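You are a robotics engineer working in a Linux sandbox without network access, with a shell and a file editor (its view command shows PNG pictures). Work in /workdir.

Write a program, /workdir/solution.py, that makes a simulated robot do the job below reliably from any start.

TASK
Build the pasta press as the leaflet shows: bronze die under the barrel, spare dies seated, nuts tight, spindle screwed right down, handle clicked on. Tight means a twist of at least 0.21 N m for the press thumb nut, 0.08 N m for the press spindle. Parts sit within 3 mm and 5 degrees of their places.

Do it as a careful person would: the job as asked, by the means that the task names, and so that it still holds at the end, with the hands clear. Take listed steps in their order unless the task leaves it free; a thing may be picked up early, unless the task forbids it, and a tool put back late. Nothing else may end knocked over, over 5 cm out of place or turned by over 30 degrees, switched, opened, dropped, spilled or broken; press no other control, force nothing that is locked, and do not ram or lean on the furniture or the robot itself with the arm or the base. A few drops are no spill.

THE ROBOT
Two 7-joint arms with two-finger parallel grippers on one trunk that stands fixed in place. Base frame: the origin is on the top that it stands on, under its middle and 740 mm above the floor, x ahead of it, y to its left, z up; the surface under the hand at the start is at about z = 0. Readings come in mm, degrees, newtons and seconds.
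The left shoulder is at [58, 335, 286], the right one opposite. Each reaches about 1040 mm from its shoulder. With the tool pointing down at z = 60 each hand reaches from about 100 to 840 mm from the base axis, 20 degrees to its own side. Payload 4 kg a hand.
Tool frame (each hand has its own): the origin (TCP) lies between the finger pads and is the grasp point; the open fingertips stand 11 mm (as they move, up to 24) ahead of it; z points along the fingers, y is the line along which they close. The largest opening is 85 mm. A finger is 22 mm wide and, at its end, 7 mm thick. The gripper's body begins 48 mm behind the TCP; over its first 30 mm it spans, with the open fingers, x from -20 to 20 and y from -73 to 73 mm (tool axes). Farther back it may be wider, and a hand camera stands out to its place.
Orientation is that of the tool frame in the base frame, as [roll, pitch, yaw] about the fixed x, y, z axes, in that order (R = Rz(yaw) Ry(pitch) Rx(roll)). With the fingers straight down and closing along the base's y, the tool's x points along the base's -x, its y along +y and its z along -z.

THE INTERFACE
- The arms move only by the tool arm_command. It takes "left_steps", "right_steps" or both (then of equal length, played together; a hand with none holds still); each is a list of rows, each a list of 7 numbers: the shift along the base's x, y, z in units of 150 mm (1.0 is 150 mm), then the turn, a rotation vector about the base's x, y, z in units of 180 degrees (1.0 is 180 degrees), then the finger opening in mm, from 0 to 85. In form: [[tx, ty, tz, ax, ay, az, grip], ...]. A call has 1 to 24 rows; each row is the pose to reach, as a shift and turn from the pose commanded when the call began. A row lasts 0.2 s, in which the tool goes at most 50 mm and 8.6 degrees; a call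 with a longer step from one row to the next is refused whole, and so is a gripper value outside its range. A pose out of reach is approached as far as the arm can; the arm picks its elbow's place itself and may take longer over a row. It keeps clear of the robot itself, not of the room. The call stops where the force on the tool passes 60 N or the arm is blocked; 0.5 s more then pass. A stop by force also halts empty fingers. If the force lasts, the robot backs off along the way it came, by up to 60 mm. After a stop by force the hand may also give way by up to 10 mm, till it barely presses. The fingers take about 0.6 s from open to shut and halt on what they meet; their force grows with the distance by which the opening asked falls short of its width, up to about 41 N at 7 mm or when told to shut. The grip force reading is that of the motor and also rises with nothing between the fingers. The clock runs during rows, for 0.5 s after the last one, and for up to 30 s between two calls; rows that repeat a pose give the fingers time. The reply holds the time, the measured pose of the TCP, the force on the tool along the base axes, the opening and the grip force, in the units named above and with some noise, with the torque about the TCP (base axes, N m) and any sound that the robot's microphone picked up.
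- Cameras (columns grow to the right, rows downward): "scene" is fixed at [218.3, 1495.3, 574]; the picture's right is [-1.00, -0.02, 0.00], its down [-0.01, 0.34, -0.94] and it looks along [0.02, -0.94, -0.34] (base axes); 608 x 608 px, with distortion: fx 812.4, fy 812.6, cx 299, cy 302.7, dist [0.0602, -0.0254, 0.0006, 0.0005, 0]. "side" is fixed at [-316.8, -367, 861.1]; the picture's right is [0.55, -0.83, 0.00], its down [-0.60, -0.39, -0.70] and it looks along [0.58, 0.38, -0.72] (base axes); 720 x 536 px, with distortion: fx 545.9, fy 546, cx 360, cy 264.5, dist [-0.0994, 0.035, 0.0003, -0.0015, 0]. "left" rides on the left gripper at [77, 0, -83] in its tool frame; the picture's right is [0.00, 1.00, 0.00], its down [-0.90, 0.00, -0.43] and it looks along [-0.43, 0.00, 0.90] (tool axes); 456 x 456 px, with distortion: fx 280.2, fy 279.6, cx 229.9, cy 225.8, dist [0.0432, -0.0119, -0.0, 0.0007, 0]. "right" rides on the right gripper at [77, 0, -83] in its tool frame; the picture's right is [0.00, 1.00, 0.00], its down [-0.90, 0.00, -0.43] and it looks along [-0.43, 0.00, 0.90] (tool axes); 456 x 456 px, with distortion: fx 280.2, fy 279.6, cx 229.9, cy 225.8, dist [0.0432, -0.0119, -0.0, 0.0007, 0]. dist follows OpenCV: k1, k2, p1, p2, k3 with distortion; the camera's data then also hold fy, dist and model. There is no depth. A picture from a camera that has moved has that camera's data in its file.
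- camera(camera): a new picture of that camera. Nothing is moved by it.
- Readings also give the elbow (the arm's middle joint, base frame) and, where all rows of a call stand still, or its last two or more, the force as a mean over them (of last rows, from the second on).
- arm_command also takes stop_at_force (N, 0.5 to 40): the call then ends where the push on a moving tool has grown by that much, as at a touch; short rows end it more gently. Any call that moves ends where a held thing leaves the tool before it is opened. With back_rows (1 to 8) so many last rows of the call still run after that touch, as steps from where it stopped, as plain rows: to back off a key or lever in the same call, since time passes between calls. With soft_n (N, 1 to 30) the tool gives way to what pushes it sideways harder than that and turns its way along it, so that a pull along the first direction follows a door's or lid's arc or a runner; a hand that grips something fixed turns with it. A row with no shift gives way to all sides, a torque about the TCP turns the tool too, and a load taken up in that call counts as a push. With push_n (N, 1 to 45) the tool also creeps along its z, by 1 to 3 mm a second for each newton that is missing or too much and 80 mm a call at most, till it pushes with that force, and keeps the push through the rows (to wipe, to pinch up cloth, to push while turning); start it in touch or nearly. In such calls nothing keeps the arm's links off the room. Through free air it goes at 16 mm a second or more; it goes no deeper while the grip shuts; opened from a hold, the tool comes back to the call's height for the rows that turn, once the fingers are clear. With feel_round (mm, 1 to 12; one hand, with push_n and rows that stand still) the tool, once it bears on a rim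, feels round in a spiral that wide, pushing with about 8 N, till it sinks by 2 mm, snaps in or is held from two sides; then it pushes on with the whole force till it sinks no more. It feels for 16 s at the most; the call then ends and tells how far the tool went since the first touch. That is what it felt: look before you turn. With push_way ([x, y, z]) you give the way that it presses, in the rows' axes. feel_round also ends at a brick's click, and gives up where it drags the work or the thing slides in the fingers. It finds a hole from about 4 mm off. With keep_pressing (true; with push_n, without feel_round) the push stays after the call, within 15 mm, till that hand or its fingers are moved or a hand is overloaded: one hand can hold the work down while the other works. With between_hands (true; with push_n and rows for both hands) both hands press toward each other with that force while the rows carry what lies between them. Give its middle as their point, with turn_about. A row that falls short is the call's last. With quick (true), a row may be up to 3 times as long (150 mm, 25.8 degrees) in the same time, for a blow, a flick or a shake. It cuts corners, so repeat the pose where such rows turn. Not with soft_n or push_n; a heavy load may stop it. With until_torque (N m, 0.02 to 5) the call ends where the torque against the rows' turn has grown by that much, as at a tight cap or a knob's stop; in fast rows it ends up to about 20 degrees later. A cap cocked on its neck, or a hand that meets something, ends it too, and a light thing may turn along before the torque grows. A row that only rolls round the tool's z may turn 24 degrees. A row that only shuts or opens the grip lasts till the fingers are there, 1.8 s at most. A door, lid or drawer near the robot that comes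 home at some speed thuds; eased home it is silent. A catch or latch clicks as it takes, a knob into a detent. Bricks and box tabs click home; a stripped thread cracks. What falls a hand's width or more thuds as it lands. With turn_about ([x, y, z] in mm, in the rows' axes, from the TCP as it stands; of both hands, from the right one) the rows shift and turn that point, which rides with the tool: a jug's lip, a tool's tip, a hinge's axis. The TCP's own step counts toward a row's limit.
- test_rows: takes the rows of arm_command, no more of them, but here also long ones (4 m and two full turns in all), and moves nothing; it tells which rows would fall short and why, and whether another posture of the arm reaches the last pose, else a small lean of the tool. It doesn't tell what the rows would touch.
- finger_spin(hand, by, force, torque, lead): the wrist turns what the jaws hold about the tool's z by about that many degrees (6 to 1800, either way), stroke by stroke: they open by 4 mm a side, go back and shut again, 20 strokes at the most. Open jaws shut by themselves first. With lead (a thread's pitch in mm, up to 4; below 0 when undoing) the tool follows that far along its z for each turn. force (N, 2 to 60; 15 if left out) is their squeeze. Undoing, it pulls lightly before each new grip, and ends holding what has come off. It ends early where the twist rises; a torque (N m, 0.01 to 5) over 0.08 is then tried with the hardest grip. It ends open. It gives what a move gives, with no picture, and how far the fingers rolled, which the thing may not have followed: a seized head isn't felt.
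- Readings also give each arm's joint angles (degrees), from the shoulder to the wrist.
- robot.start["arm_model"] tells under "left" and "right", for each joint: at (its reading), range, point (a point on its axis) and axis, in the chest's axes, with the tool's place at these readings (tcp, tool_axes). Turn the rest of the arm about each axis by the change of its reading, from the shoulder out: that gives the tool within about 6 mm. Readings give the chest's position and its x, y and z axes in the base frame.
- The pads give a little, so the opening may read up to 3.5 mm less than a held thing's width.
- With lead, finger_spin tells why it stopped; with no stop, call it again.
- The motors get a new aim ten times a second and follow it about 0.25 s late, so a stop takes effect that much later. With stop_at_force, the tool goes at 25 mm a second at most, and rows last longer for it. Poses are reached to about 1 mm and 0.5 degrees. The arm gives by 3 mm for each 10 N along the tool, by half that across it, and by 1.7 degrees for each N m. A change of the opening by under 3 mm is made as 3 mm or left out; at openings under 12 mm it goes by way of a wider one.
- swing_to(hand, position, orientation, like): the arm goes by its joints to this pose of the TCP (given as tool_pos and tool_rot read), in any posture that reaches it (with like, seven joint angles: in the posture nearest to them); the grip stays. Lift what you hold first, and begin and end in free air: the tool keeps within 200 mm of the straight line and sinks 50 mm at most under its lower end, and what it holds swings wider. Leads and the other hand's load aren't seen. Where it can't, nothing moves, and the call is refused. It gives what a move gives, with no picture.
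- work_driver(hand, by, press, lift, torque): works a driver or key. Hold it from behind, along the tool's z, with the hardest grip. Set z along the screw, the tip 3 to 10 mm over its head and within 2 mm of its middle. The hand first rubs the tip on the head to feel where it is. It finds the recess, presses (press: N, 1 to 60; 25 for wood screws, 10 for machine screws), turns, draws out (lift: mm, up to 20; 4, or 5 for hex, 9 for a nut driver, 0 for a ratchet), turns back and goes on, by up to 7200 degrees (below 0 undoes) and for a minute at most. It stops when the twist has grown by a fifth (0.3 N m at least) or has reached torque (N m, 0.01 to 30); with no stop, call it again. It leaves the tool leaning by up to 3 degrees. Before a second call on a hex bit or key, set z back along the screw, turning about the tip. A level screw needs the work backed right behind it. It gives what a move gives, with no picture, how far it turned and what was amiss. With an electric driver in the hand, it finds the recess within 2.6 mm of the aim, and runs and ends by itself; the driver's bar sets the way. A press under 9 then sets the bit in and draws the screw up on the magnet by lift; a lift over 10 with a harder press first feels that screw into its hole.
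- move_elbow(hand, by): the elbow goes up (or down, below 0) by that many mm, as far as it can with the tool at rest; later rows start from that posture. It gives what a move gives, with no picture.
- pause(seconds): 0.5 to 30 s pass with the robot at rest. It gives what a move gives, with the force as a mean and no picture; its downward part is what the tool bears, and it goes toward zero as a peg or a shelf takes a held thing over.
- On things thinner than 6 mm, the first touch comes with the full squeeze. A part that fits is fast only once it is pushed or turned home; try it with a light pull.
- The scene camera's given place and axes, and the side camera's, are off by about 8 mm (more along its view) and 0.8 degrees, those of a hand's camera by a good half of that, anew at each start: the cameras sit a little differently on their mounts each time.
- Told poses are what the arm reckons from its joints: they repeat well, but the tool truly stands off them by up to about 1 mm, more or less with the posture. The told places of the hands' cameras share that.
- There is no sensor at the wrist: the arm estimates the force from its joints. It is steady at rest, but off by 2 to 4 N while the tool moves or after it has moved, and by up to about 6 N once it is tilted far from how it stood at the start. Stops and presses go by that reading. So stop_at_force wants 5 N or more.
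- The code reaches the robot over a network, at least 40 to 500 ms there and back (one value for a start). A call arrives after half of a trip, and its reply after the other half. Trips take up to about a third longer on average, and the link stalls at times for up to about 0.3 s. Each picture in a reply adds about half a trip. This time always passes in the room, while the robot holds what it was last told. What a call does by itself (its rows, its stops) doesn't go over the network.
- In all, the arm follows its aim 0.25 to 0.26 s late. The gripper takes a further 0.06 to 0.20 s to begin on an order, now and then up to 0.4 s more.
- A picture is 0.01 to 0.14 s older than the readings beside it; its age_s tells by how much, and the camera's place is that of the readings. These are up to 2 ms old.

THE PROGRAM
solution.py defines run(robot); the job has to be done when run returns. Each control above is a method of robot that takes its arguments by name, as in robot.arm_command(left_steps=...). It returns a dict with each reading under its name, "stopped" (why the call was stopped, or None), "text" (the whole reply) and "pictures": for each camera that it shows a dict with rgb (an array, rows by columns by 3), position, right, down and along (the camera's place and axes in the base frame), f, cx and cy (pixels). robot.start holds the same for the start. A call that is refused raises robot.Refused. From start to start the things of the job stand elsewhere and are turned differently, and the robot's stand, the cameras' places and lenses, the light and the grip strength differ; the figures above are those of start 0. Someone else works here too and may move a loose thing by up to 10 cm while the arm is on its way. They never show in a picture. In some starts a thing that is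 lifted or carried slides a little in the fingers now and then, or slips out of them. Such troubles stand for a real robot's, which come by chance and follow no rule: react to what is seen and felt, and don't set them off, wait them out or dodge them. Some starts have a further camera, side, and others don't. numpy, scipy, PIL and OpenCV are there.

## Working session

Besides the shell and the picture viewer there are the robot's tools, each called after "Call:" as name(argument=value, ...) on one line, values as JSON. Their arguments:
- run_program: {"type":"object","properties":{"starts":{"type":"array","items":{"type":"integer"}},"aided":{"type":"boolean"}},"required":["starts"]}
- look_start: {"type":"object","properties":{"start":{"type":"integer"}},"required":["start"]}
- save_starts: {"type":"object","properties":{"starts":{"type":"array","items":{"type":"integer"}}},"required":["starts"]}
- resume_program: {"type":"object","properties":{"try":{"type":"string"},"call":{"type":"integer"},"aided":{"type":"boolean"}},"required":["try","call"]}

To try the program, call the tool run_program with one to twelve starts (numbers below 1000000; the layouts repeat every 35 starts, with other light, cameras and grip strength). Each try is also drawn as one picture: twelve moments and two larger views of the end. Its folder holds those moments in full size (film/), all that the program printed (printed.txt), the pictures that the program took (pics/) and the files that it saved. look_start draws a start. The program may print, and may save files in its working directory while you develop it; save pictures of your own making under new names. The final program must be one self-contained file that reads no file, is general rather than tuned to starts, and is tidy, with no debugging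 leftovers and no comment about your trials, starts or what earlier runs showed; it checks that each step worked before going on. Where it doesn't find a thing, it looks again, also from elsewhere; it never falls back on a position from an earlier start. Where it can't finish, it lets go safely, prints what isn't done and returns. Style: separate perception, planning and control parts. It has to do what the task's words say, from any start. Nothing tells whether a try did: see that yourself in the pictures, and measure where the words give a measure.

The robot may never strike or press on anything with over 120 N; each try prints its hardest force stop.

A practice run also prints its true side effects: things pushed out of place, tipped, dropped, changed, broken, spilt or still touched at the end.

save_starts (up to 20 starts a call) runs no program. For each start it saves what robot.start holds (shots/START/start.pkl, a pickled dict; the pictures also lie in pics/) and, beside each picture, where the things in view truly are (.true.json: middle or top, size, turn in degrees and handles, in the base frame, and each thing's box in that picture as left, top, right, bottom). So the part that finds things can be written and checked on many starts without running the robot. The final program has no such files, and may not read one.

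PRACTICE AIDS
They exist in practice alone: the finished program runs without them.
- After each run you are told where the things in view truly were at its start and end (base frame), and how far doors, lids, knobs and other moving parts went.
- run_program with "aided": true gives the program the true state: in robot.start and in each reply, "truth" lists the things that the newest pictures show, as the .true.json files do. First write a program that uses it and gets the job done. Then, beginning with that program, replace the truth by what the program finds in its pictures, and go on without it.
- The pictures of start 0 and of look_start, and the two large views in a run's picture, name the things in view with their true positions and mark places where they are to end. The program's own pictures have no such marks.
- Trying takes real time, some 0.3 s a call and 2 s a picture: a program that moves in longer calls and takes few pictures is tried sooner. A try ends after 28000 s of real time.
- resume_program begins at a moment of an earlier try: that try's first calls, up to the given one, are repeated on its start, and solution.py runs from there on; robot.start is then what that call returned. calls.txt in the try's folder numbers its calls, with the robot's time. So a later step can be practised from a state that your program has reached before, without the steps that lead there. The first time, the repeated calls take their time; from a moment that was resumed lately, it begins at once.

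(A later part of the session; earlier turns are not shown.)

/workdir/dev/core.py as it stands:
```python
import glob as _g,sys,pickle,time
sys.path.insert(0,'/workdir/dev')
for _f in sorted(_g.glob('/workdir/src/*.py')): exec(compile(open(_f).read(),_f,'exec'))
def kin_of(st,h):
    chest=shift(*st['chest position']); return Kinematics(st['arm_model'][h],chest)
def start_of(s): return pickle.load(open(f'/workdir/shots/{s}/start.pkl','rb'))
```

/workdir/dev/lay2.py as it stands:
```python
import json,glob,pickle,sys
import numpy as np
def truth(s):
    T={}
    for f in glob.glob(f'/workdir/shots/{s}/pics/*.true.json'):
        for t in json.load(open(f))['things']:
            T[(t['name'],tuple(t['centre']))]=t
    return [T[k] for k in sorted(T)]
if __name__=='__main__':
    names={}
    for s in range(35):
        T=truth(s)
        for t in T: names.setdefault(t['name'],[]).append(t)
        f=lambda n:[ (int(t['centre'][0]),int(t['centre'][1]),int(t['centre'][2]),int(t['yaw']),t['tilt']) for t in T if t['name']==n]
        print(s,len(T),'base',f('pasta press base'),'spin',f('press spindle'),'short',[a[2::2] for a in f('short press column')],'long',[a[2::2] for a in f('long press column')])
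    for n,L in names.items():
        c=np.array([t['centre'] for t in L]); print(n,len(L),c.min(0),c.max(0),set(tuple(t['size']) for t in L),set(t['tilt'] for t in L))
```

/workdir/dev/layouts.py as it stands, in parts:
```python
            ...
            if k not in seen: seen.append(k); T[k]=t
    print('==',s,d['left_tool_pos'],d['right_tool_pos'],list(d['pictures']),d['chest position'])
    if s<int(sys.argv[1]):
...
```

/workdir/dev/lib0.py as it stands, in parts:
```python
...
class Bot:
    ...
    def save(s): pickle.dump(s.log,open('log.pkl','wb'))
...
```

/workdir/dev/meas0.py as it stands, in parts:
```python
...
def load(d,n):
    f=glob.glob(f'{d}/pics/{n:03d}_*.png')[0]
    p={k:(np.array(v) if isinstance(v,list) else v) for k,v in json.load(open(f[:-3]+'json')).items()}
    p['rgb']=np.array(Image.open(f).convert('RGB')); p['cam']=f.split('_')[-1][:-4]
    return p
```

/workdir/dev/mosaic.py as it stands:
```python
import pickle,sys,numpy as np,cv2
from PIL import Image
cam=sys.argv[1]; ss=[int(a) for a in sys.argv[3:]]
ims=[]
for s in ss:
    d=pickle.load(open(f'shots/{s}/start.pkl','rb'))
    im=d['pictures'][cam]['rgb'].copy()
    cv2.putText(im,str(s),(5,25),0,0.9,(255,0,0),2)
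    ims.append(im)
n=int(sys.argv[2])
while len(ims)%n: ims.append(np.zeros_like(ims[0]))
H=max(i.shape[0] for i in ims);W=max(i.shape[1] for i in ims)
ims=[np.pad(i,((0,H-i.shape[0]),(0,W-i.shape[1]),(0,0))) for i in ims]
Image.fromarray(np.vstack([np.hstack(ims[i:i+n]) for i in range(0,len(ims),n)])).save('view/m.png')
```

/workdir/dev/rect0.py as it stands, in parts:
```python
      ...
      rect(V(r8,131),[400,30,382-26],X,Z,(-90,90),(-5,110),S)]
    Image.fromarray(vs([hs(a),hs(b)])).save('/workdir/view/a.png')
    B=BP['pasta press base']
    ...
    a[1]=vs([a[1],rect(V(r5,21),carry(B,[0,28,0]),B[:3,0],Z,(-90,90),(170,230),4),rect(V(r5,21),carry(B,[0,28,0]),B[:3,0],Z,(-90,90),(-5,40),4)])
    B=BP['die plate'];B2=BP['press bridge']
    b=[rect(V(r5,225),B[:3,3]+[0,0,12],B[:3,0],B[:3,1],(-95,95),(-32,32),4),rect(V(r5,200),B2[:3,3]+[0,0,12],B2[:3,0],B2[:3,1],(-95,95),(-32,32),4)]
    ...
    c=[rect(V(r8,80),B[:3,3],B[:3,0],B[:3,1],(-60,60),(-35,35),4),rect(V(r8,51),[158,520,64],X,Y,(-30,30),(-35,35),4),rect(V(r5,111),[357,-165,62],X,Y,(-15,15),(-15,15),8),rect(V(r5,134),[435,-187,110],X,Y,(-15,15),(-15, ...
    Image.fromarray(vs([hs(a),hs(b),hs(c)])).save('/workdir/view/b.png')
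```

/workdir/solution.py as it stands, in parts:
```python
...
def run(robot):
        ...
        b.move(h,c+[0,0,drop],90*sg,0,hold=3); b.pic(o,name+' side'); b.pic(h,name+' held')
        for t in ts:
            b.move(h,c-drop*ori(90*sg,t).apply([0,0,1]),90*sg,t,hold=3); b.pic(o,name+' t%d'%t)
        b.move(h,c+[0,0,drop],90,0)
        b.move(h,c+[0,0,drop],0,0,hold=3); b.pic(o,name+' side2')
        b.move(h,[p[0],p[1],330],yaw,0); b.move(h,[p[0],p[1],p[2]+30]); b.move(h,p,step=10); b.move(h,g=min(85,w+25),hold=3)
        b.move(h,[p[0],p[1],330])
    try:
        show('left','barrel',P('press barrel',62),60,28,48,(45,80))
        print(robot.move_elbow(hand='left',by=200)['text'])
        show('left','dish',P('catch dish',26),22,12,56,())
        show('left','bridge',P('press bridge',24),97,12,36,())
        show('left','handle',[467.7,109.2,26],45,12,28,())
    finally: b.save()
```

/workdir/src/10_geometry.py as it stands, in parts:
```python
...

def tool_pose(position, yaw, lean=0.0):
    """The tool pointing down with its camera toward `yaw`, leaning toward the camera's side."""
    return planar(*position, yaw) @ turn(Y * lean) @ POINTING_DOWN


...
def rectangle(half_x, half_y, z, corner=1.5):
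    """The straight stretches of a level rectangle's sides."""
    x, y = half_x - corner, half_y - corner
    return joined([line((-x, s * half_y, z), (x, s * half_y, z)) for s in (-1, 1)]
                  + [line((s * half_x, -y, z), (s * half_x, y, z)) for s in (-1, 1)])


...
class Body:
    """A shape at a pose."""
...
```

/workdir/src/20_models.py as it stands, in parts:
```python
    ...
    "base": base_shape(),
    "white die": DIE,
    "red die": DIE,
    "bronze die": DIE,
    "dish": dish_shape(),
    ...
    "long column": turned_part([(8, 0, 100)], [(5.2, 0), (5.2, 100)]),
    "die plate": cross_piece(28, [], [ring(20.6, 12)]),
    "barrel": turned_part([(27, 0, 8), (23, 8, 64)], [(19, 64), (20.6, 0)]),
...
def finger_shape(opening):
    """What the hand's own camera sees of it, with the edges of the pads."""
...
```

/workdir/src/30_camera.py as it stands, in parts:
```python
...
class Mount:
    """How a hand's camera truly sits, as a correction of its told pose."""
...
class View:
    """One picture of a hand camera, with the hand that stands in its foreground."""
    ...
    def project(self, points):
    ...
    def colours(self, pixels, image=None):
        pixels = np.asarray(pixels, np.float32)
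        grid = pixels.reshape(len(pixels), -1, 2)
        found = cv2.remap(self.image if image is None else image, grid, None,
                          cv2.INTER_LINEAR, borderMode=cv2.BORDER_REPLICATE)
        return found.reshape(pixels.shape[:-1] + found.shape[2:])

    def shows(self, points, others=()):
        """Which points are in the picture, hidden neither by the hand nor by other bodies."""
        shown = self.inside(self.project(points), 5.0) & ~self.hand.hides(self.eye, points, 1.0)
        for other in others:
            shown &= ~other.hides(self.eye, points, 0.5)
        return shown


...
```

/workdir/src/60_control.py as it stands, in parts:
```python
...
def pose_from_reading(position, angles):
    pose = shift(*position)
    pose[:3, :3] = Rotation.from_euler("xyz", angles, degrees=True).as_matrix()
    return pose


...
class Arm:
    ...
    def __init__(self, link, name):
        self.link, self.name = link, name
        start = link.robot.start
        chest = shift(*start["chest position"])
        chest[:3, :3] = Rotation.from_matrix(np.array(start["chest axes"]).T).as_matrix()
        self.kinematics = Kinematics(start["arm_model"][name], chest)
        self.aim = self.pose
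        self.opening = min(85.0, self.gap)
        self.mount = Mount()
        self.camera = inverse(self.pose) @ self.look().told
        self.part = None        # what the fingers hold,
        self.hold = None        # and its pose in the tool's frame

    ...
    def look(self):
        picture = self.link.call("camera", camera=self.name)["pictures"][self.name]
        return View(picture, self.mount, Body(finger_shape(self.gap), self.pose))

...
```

```bash
cd /workdir; cat > dev/laymap.py <<'E'
import sys; sys.path.insert(0,'dev')
from lay2 import truth
import numpy as np, cv2, pickle
col={'pasta press base':(0,120,0),'catch dish':(200,200,200),'white die':(255,255,255),'red die':(255,0,0),'bronze die':(200,140,0),'short press column':(130,130,255),'long press column':(255,255,0),'die plate':(0,200,0),'press barrel':(0,255,255),'press piston':(255,150,255),'press bridge':(100,255,100),'press thumb nut':(90,90,90),'press spindle':(255,120,0)}
def draw(ss,k=0.3):
    im=np.zeros((int(900*k),int(1500*k),3),np.uint8)+30
    P=lambda x,y:(int((750-y)*k),int((760-x)*k))
    for s in ss:
        for t in truth(s):
            x,y,_=t['centre']; a,b,c=t['size']
            if t['tilt']>45: a,b=c,a
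            if t['name'] in('pasta press base','catch dish','die plate','press bridge') or t['tilt']>45:
                u=np.array([np.cos(np.radians(t['yaw'])),np.sin(np.radians(t['yaw']))]); v=np.array([-u[1],u[0]])
                pts=np.array([P(*(np.array([x,y])+u*a/2*i+v*b/2*j)) for i,j in((1,1),(1,-1),(-1,-1),(-1,1))])
                cv2.polylines(im,[pts],True,col[t['name']],1)
                if t['name']=='pasta press base':
                    for i in(-1,1): cv2.circle(im,P(*(np.array([x,y])+u*72*i+v*25)),2,(255,255,255),-1)
            else: cv2.circle(im,P(x,y),int(a/2*k+.5),col[t['name']],-1)
    for y in(335,-335,0): cv2.circle(im,P(58 if y else 0,y),int(45*k),(90,90,160),1)
    cv2.putText(im,str(ss[0]),(5,20),0,0.6,(255,255,255),1)
    cv2.rectangle(im,(0,0),(im.shape[1]-1,im.shape[0]-1),(120,120,120))
    return im
ims=[draw([s],0.27) for s in range(35)]+[draw(list(range(35)),0.27)]
from PIL import Image
Image.fromarray(np.vstack([np.hstack(ims[i:i+4]) for i in range(0,20,4)])).save('view/a.png')
Image.fromarray(np.vstack([np.hstack(ims[i:i+4]) for i in range(20,36,4)])).save('view/b.png')
for s in range(35):
    d=pickle.load(open(f'shots/{s}/start.pkl','rb'))
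    print(s,d['chest position'],d['left_tool_pos'],d['right_tool_pos'],list(d['pictures']),d['pictures']['scene']['position'], np.round(d['arm_model']['left']['point'][0]))
E
python3 dev/laymap.py
```

```text
0 [0.2, 0.1, 286.0] [495.4, 223.7, 273.1] [435.6, -147.2, 261.5] ['scene', 'right', 'left', 'side'] [ 218.3 1495.3  574. ] [  60.  330. -128.]
1 [-0.0, 0.0, 285.9] [436.1, 145.1, 340.6] [423.2, -180.8, 257.9] ['scene', 'right', 'left', 'side'] [ 149.4 1000.9  471.2] [  60.  330. -128.]
2 [-0.1, -0.1, 285.6] [375.5, 20.5, 261.8] [471.7, -350.2, 331.2] ['scene', 'right', 'left', 'side'] [ 341.3 1037.5  558.1] [  60.  330. -128.]
3 [-0.2, 0.1, 285.7] [429.6, 164.9, 344.2] [403.6, -220.9, 306.0] ['scene', 'right', 'left', 'side'] [  52.8 1005.6  478.7] [  60.  330. -128.]
4 [-0.0, 0.1, 285.7] [542.6, -22.9, 292.4] [408.0, -552.1, 354.6] ['scene', 'right', 'left', 'side'] [285.4 861.3 516.9] [  60.  330. -128.]
5 [0.2, 0.0, 285.8] [451.1, 90.1, 265.3] [454.4, -298.5, 249.0] ['scene', 'right', 'left', 'side'] [175.2 891.8 376.6] [  60.  330. -128.]
6 [-0.1, -0.0, 285.8] [441.5, 317.0, 258.1] [441.0, -129.4, 332.3] ['scene', 'right', 'left', 'side'] [ 604.5 1380.5  580.3] [  60.  330. -128.]
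7 [0.1, -0.2, 285.7] [539.5, -65.1, 323.2] [386.8, -503.0, 321.3] ['scene', 'right', 'left', 'side'] [ 397.  1249.9  582.6] [  60.  330. -128.]
8 [-0.3, 0.3, 285.7] [374.7, -32.0, 264.5] [352.2, -518.6, 350.2] ['scene', 'right', 'left', 'side'] [ 68.  769.4 485.2] [  60.  330. -128.]
9 [-0.1, -0.1, 285.7] [453.0, 76.6, 331.0] [417.3, -348.3, 260.8] ['scene', 'right', 'left', 'side'] [337.8 868.5 522.4] [  60.  330. -128.]
10 [-0.1, 0.1, 285.8] [372.9, -48.4, 275.5] [346.2, -532.6, 350.7] ['scene', 'right', 'left', 'side'] [543.3 816.5 343.5] [  60.  330. -128.]
11 [-0.0, -0.1, 285.9] [536.4, 86.2, 339.7] [407.8, -212.8, 346.9] ['scene', 'right', 'left', 'side'] [ 67.2 970.5 500.7] [  60.  330. -128.]
12 [0.1, 0.1, 285.8] [542.9, -13.1, 293.8] [465.3, -533.0, 290.9] ['scene', 'right', 'left', 'side'] [512.5 683.2 461.9] [  60.  330. -128.]
13 [-0.1, 0.0, 285.8] [418.6, 190.9, 279.3] [395.5, -234.6, 335.6] ['scene', 'right', 'left', 'side'] [ 308.8 1053.5  525.6] [  60.  330. -128.]
14 [0.3, -0.1, 285.6] [447.9, 104.7, 291.0] [375.6, -264.9, 333.0] ['scene', 'right', 'left', 'side'] [250.8 993.9 532.7] [  60.  330. -128.]
15 [0.1, -0.0, 285.8] [402.0, 223.7, 311.0] [494.9, -224.8, 262.2] ['scene', 'right', 'left', 'side'] [ 545.1 1455.1  540. ] [  60.  330. -128.]
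16 [0.1, -0.1, 285.8] [363.4, 97.2, 344.7] [495.9, -222.9, 296.5] ['scene', 'right', 'left', 'side'] [  59.3 1104.2  393.3] [  60.  330. -128.]
17 [-0.2, 0.1, 286.0] [446.1, 111.4, 309.8] [503.4, -284.1, 255.0] ['scene', 'right', 'left', 'side'] [257.1 832.9 532.8] [  60.  330. -128.]
18 [0.0, 0.2, 285.7] [431.1, 160.0, 300.0] [408.8, -210.4, 316.6] ['scene', 'right', 'left', 'side'] [  71.  1010.2  480.9] [  60.  330. -128.]
19 [0.0, 0.0, 285.7] [403.7, 220.0, 334.1] [446.8, -110.0, 323.3] ['scene', 'right', 'left', 'side'] [536.5 994.6 328.7] [  60.  330. -128.]
20 [0.2, 0.0, 285.9] [536.7, -85.0, 279.9] [416.4, -506.4, 317.8] ['scene', 'right', 'left', 'side'] [-712.1 1013.   851.9] [  60.  330. -128.]
21 [0.0, 0.0, 285.8] [375.5, 16.3, 252.9] [434.4, -326.4, 282.4] ['scene', 'right', 'left', 'side'] [307.6 931.  338.3] [  60.  330. -128.]
22 [-0.1, 0.0, 285.8] [580.1, 23.3, 246.7] [480.1, -434.1, 257.5] ['scene', 'right', 'left', 'side'] [ 397.3 1187.   494.6] [  60.  330. -128.]
23 [-0.1, 0.1, 285.7] [444.1, 313.3, 275.7] [430.4, -162.2, 272.2] ['scene', 'right', 'left', 'side'] [ 424.5 1094.3  329.9] [  60.  330. -128.]
24 [-0.2, 0.1, 285.7] [540.8, 49.7, 334.7] [422.9, -463.0, 354.2] ['scene', 'right', 'left', 'side'] [315.3 980.5 569.7] [  60.  330. -128.]
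25 [-0.1, 0.0, 286.0] [542.8, -15.7, 315.6] [431.9, -484.5, 260.6] ['scene', 'right', 'left', 'side'] [ 404.6 1292.9  631.8] [  60.  330. -128.]
26 [-0.1, -0.1, 285.7] [541.4, 38.8, 317.8] [529.4, -408.0, 244.6] ['scene', 'right', 'left', 'side'] [531.1 897.6 583.9] [  60.  330. -128.]
27 [0.0, -0.0, 285.9] [541.1, -50.5, 297.1] [409.2, -631.5, 272.8] ['scene', 'right', 'left', 'side'] [558.6 775.4 479. ] [  60.  330. -128.]
28 [-0.0, 0.0, 285.8] [543.2, -16.1, 318.1] [469.0, -505.8, 292.1] ['scene', 'right', 'left', 'side'] [ 396.6 1029.2  349.9] [  60.  330. -128.]
29 [0.1, -0.1, 286.0] [427.2, 169.8, 326.3] [432.3, -156.4, 289.9] ['scene', 'right', 'left', 'side'] [  68.7 1009.5  511. ] [  60.  330. -128.]
30 [-0.1, -0.1, 285.7] [537.1, 78.6, 341.1] [396.5, -371.7, 287.1] ['scene', 'right', 'left', 'side'] [ 177.5 1013.5  449.1] [  60.  330. -128.]
31 [-0.2, 0.0, 286.0] [542.8, 21.3, 336.6] [463.5, -416.4, 329.5] ['scene', 'right', 'left', 'side'] [102.4 935.9 436.4] [  60.  330. -128.]
32 [0.2, 0.1, 285.8] [373.2, -51.2, 353.8] [390.2, -491.1, 323.7] ['scene', 'right', 'left', 'side'] [ 227.2 1162.6  614.6] [  60.  330. -128.]
33 [-0.1, -0.0, 285.7] [428.0, 167.2, 339.3] [433.9, -152.4, 321.1] ['scene', 'right', 'left', 'side'] [663.  956.5 342.7] [  60.  330. -128.]
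34 [-0.2, 0.0, 285.6] [536.8, -86.8, 255.1] [404.0, -498.4, 266.6] ['scene', 'right', 'left', 'side'] [289.6 815.9 558.7] [  60.  330. -128.]
```

View /workdir/view/a.png

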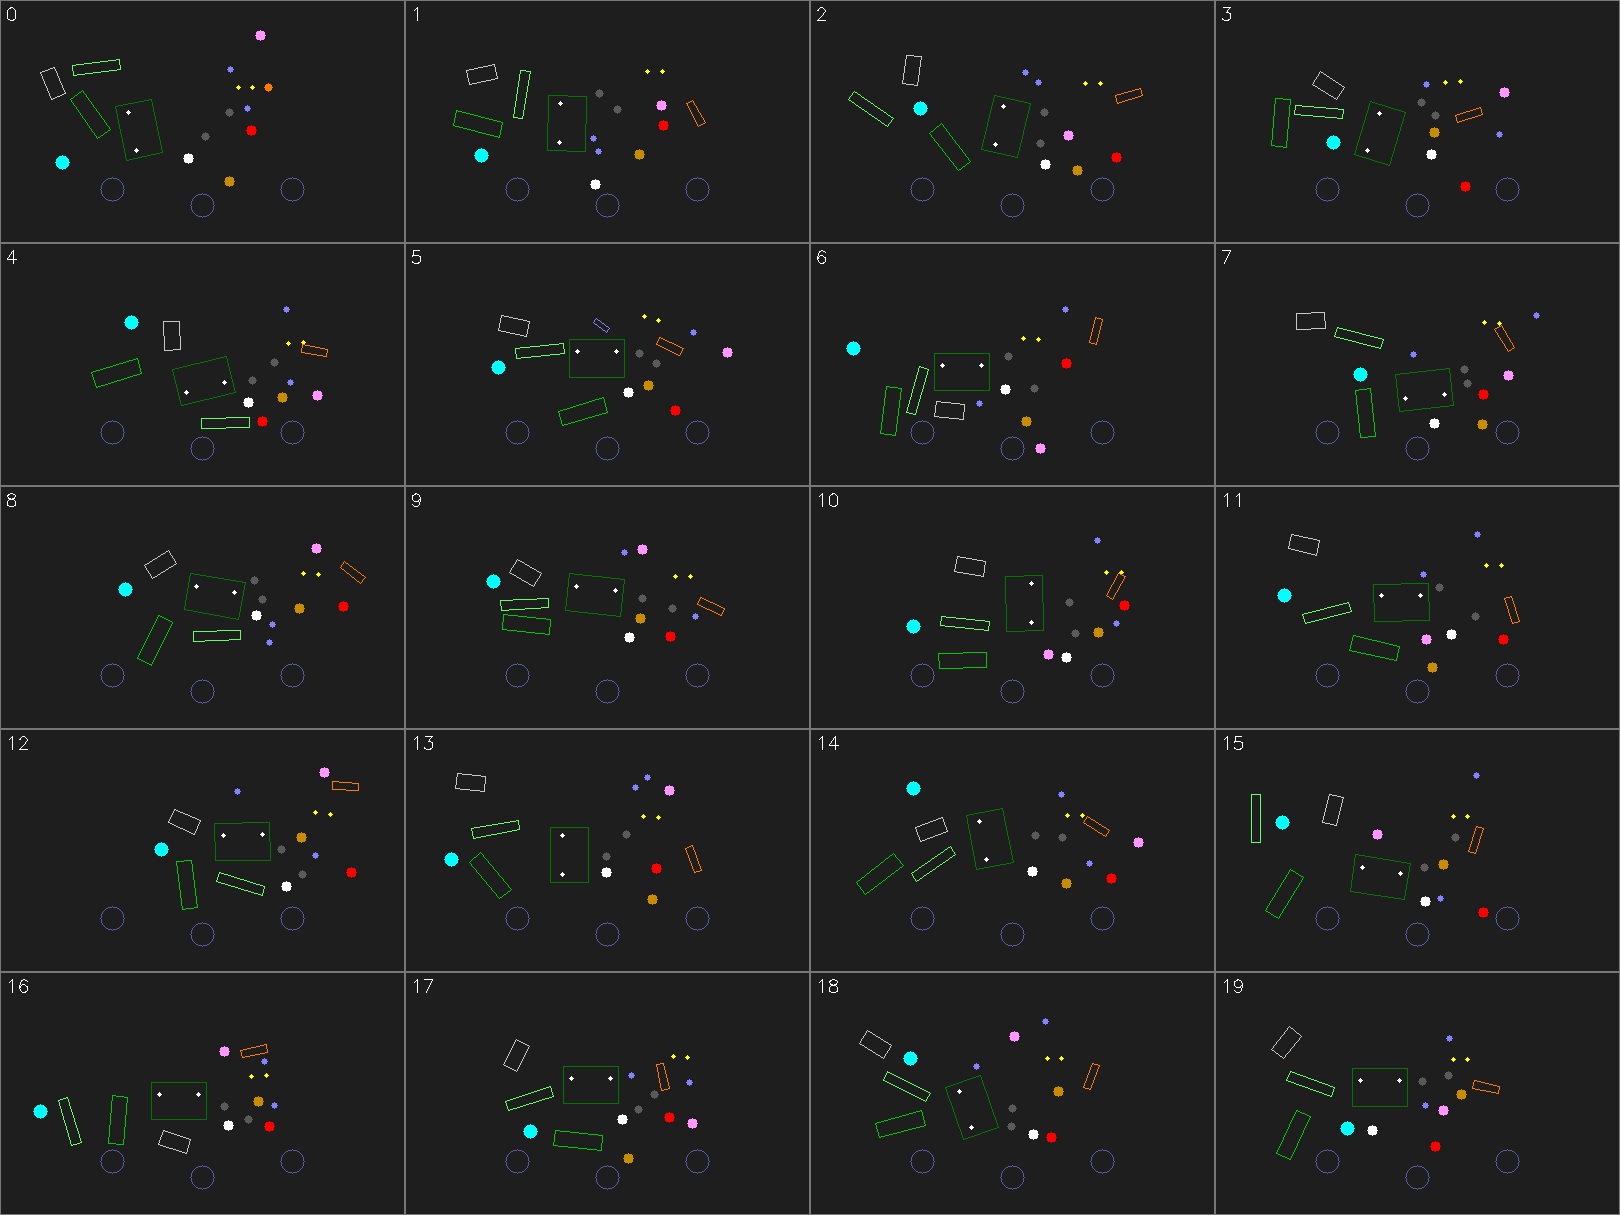

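View /workdir/view/b.png

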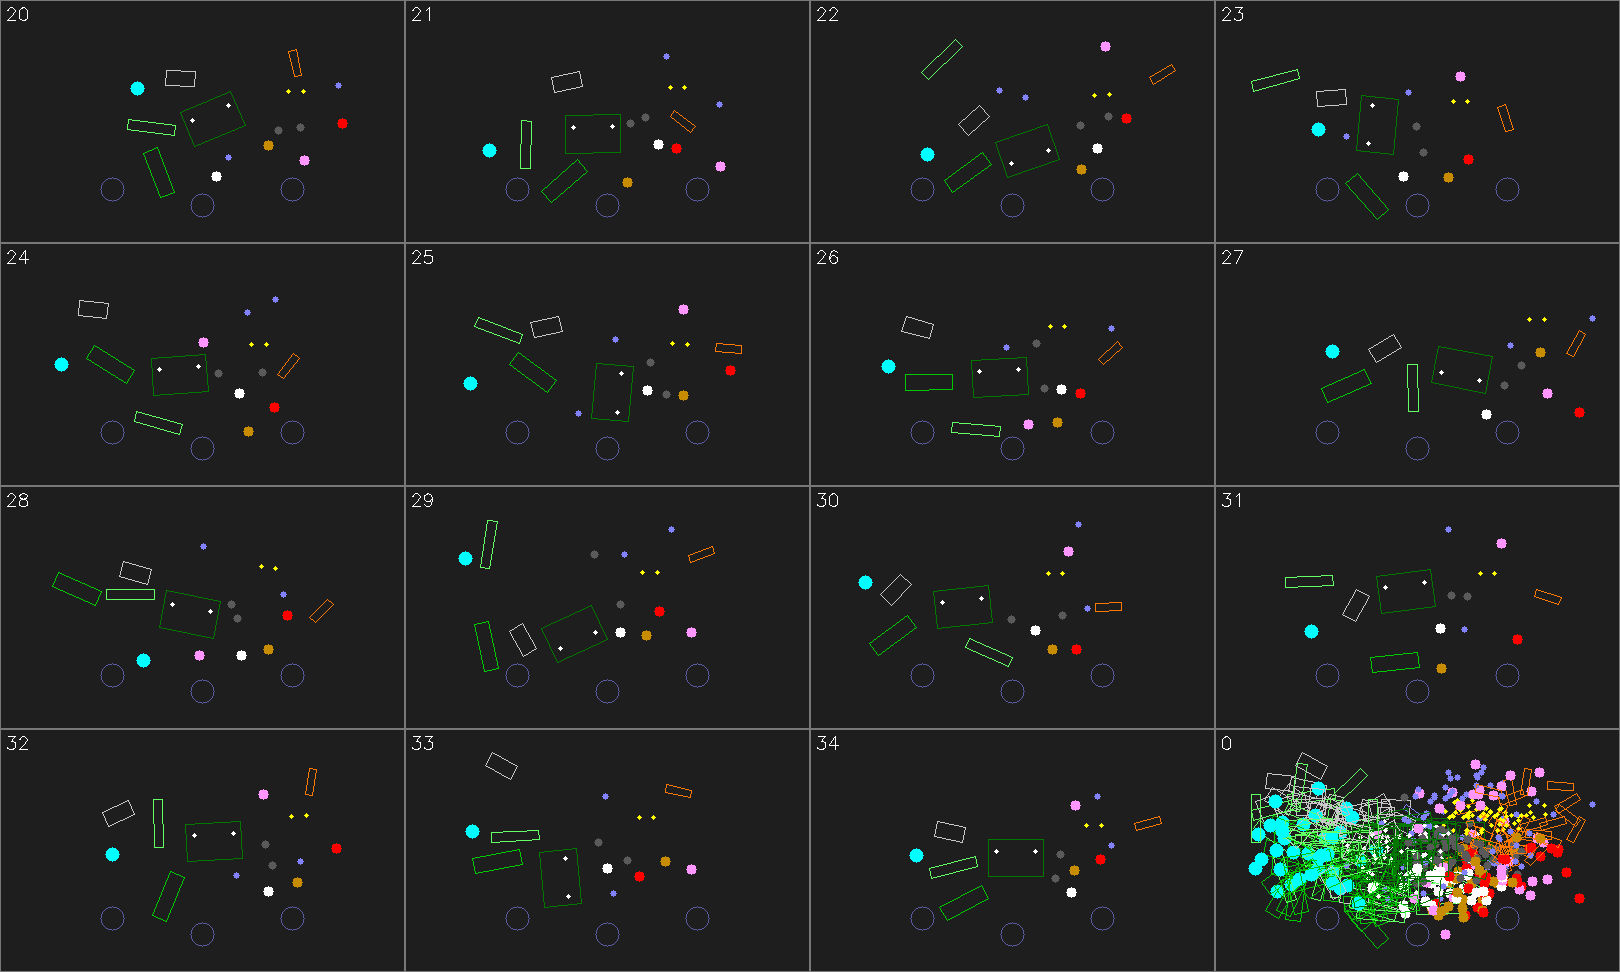

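```bash
cd /workdir; python3 dev/mosaic.py right 4 1 2 3 4 5 6 7 8 9 10 11 12
```

```text
(no output)
```

View /workdir/view/m.png

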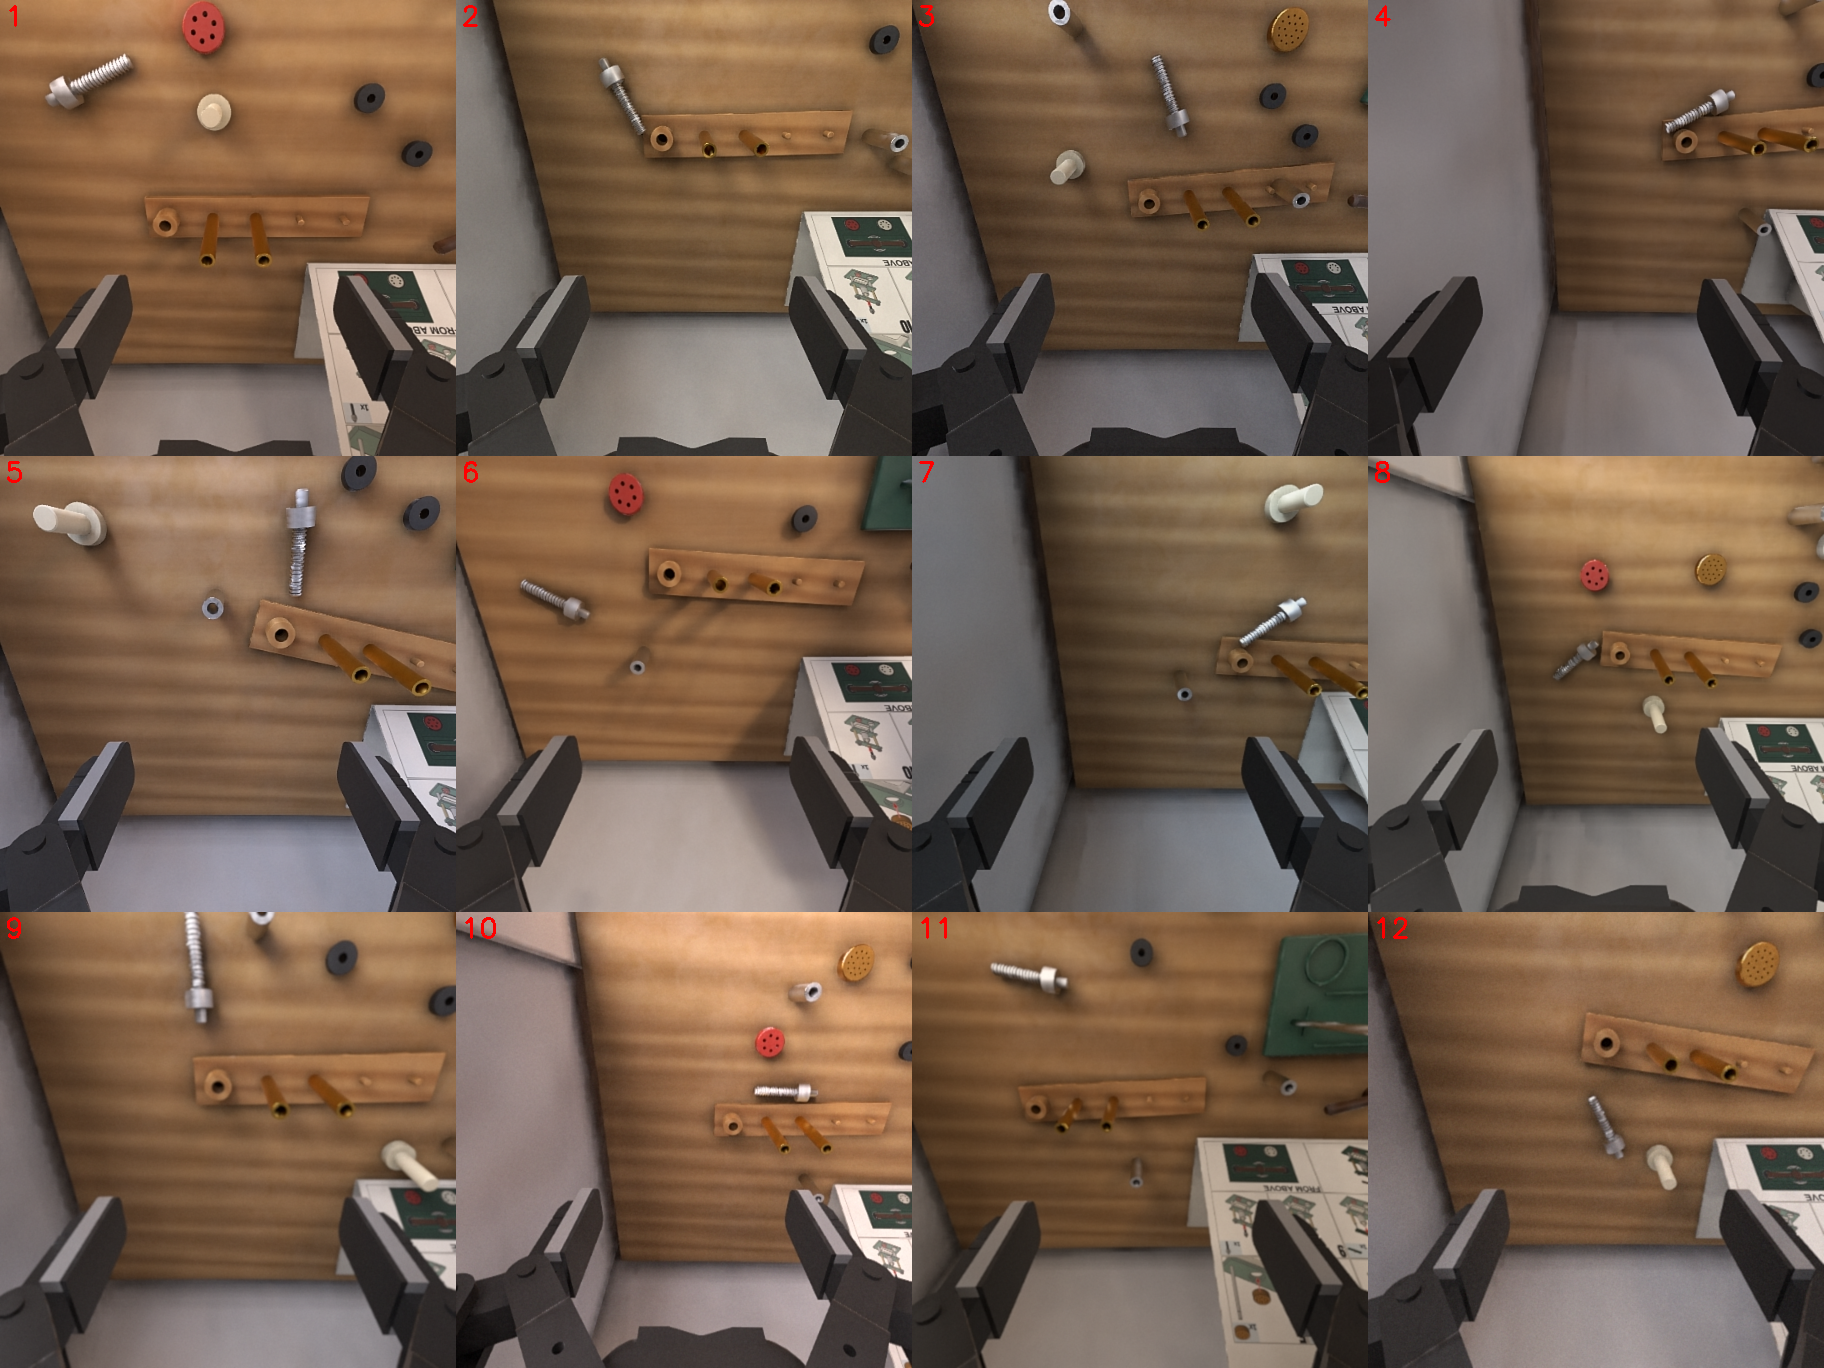

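```bash
cd /workdir; cat > dev/t2.py <<'E'
exec(open('/workdir/dev/core.py').read())
from PIL import Image
def view_of(st,h):
    return View(st['pictures'][h],Mount(),Body(finger_shape(85),pose_from_reading(st[h+'_tool_pos'],st[h+'_tool_rot'])))
def ortho(v,xs,ys,z=0):
    g=np.stack(np.meshgrid(xs,ys,[z],indexing='ij'),-1).reshape(-1,3).astype(float)
    px=v.project(g); ok=v.shows(g)
    return v.colours(px.reshape(len(xs),len(ys),2)),ok.reshape(len(xs),len(ys))
if __name__=='__main__':
  ims=[]
  for s in range(0,35):
    st=start_of(s); v=view_of(st,'right')
    xs=np.arange(900,100,-5.);ys=np.arange(100,-1000,-5.)
    c,ok=ortho(v,xs,ys)
    L=np.log(c+4); a=L[...,0]-L[...,2]; b=L[...,1]-(L[...,0]+L[...,2])/2
    im=np.log(v.image[:200,120:400]+4).reshape(-1,3)
    wa=np.median(im[:,0]-im[:,2]); wb=np.median(im[:,1]-(im[:,0]+im[:,2])/2)
    wood=(np.abs(a-wa)<0.35)&ok
    share=wood[(xs<700)].sum(0)/np.maximum(ok[xs<700].sum(0),1)
    seen=ok[xs<700].sum(0)>5
    y=ys[(share>0.5)&seen].min()
    sx=wood[:,ys>y].sum(1)/np.maximum(ok[:,ys>y].sum(1),1)
    print(s,round(wa,2),round(wb,2),'edge',y,'seen to',ys[seen].min(),'far',xs[sx>0.15].max(), 'hand',st['right_tool_pos'][1]-y)
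    c=c*ok[...,None]; c[:,ys==y]=(255,0,0); ims.append(c.astype(np.uint8))
  ims.append(ims[0]*0)
  Image.fromarray(np.vstack([np.hstack(ims[i:i+6]) for i in range(0,36,6)])).save('view/a.png')
E
python3 dev/t2.py; python3 - <<'E'
import pickle
s=pickle.load(open('/workdir/shots/1/start.pkl','rb'))
print(s['arm_model']['right']); print(s['text'][:3000])
E
```

```text
0 0.69 0.07 edge -490.0 seen to -490.0 far 790.0 hand 342.8
1 0.74 0.03 edge -470.0 seen to -530.0 far 770.0 hand 289.2
2 0.66 0.06 edge -575.0 seen to -730.0 far 775.0 hand 224.8
3 0.58 0.03 edge -470.0 seen to -610.0 far 775.0 hand 249.1
4 0.61 0.02 edge -640.0 seen to -970.0 far 730.0 hand 87.89999999999998
5 0.48 -0.0 edge -585.0 seen to -630.0 far 780.0 hand 286.5
6 0.71 0.03 edge -425.0 seen to -525.0 far 725.0 hand 295.6
7 0.5 0.05 edge -640.0 seen to -905.0 far 745.0 hand 137.0
8 0.63 0.06 edge -680.0 seen to -955.0 far 770.0 hand 161.39999999999998
9 0.62 0.02 edge -580.0 seen to -700.0 far 780.0 hand 231.7
10 0.64 0.01 edge -680.0 seen to -970.0 far 770.0 hand 147.39999999999998
11 0.74 0.05 edge -580.0 seen to -630.0 far 785.0 hand 367.2
12 0.65 0.02 edge -775.0 seen to -890.0 far 775.0 hand 242.0
13 0.68 0.06 edge -480.0 seen to -645.0 far 775.0 hand 245.4
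14 0.6 0.06 edge -585.0 seen to -680.0 far 780.0 hand 320.1
15 0.63 0.03 edge -465.0 seen to -550.0 far 775.0 hand 240.2
16 0.69 0.04 edge -520.0 seen to -575.0 far 725.0 hand 297.1
17 0.67 0.02 edge -575.0 seen to -600.0 far 780.0 hand 290.9
18 0.66 0.04 edge -475.0 seen to -600.0 far 770.0 hand 264.6
19 0.62 0.01 edge -480.0 seen to -495.0 far 775.0 hand 370.0
20 0.61 0.06 edge -690.0 seen to -895.0 far 790.0 hand 183.60000000000002
21 0.61 0.04 edge -570.0 seen to -685.0 far 780.0 hand 243.60000000000002
22 0.58 0.03 edge -680.0 seen to -760.0 far 785.0 hand 245.89999999999998
23 0.58 0.01 edge -485.0 seen to -515.0 far 730.0 hand 322.8
24 0.57 0.06 edge -535.0 seen to -875.0 far 720.0 hand 72.0
25 0.61 0.05 edge -585.0 seen to -830.0 far 725.0 hand 100.5
26 0.61 0.05 edge -580.0 seen to -710.0 far 730.0 hand 172.0
27 0.55 0.03 edge -785.0 seen to -995.0 far 780.0 hand 153.5
28 0.66 0.02 edge -585.0 seen to -865.0 far 775.0 hand 79.19999999999999
29 0.55 0.04 edge -475.0 seen to -520.0 far 770.0 hand 318.6
30 0.58 0.04 edge -485.0 seen to -745.0 far 780.0 hand 113.30000000000001
31 0.57 0.04 edge -590.0 seen to -800.0 far 785.0 hand 173.60000000000002
32 0.66 0.03 edge -680.0 seen to -895.0 far 770.0 hand 188.89999999999998
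33 0.64 0.05 edge -460.0 seen to -540.0 far 770.0 hand 307.6
34 0.71 0.05 edge -645.0 seen to -855.0 far 725.0 hand 146.60000000000002
{'at': [-12.07, 20.31, -46.26, 98.12, 15.77, 68.27, 141.65], 'range': [[-175.0, 175.0], [-126.0, 126.0], [-175.0, 175.0], [2.0, 145.0], [-175.0, 175.0], [-117.0, 117.0], [-175.0, 175.0]], 'point': [[60.0, -330.0, -128.3], [58.9, -335.3, 0.0], [129.0, -356.8, 197.3], [197.1, -366.8, 396.2], [345.8, -241.7, 320.7], [423.0, -180.6, 281.5], [423.0, -180.7, 114.0]], 'axis': [[0.0, 0.0, 1.0], [0.2091, 0.9779, 0.0], [-0.3395, 0.0726, -0.9378], [-0.518, 0.8178, 0.2508], [-0.7293, -0.5754, 0.3701], [-0.6199, 0.7847, -0.0017], [-0.0011, 0.0013, 1.0]], 'slides': [False, False, False, False, False, False, False], 'tcp': [423.2, -180.8, -28.0], 'tool_axes': [[-1.0, 0.0006, -0.0011], [0.0006, 1.0, -0.0013], [0.0011, -0.0013, -1.0]]}
time_s: 0.0
left_tool_pos: [436.1, 145.1, 340.6]
left_tool_rot: [-179.9, 0.0, -180.0]
left_ft_force: [0.0, 0.0, 0.0]
left_wrist_torque: [0.0, 0.0, 0.0]
left_finger_gap: 85.1
left_finger_force: 0.1
left_joint angles: [-2.8, 19.3, -41.1, 81.9, 12.5, 83.4, 142.0]
left_elbow: [194.1, 343.9, 684.1]
right_tool_pos: [423.2, -180.8, 257.9]
right_tool_rot: [-179.9, 0.1, -180.0]
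right_ft_force: [0.0, 0.0, 0.0]
right_wrist_torque: [0.0, 0.0, 0.0]
right_finger_gap: 85.1
right_finger_force: 0.0
right_joint angles: [-12.1, 20.3, -46.3, 98.1, 15.8, 68.3, 141.7]
right_elbow: [197.0, -367.1, 681.9]
chest position: [-0.0, 0.0, 285.9]
chest axes: [[1.0, 0.0, 0.0], [0.0, 1.0, 0.0], [0.0, 0.0, 1.0]]
```

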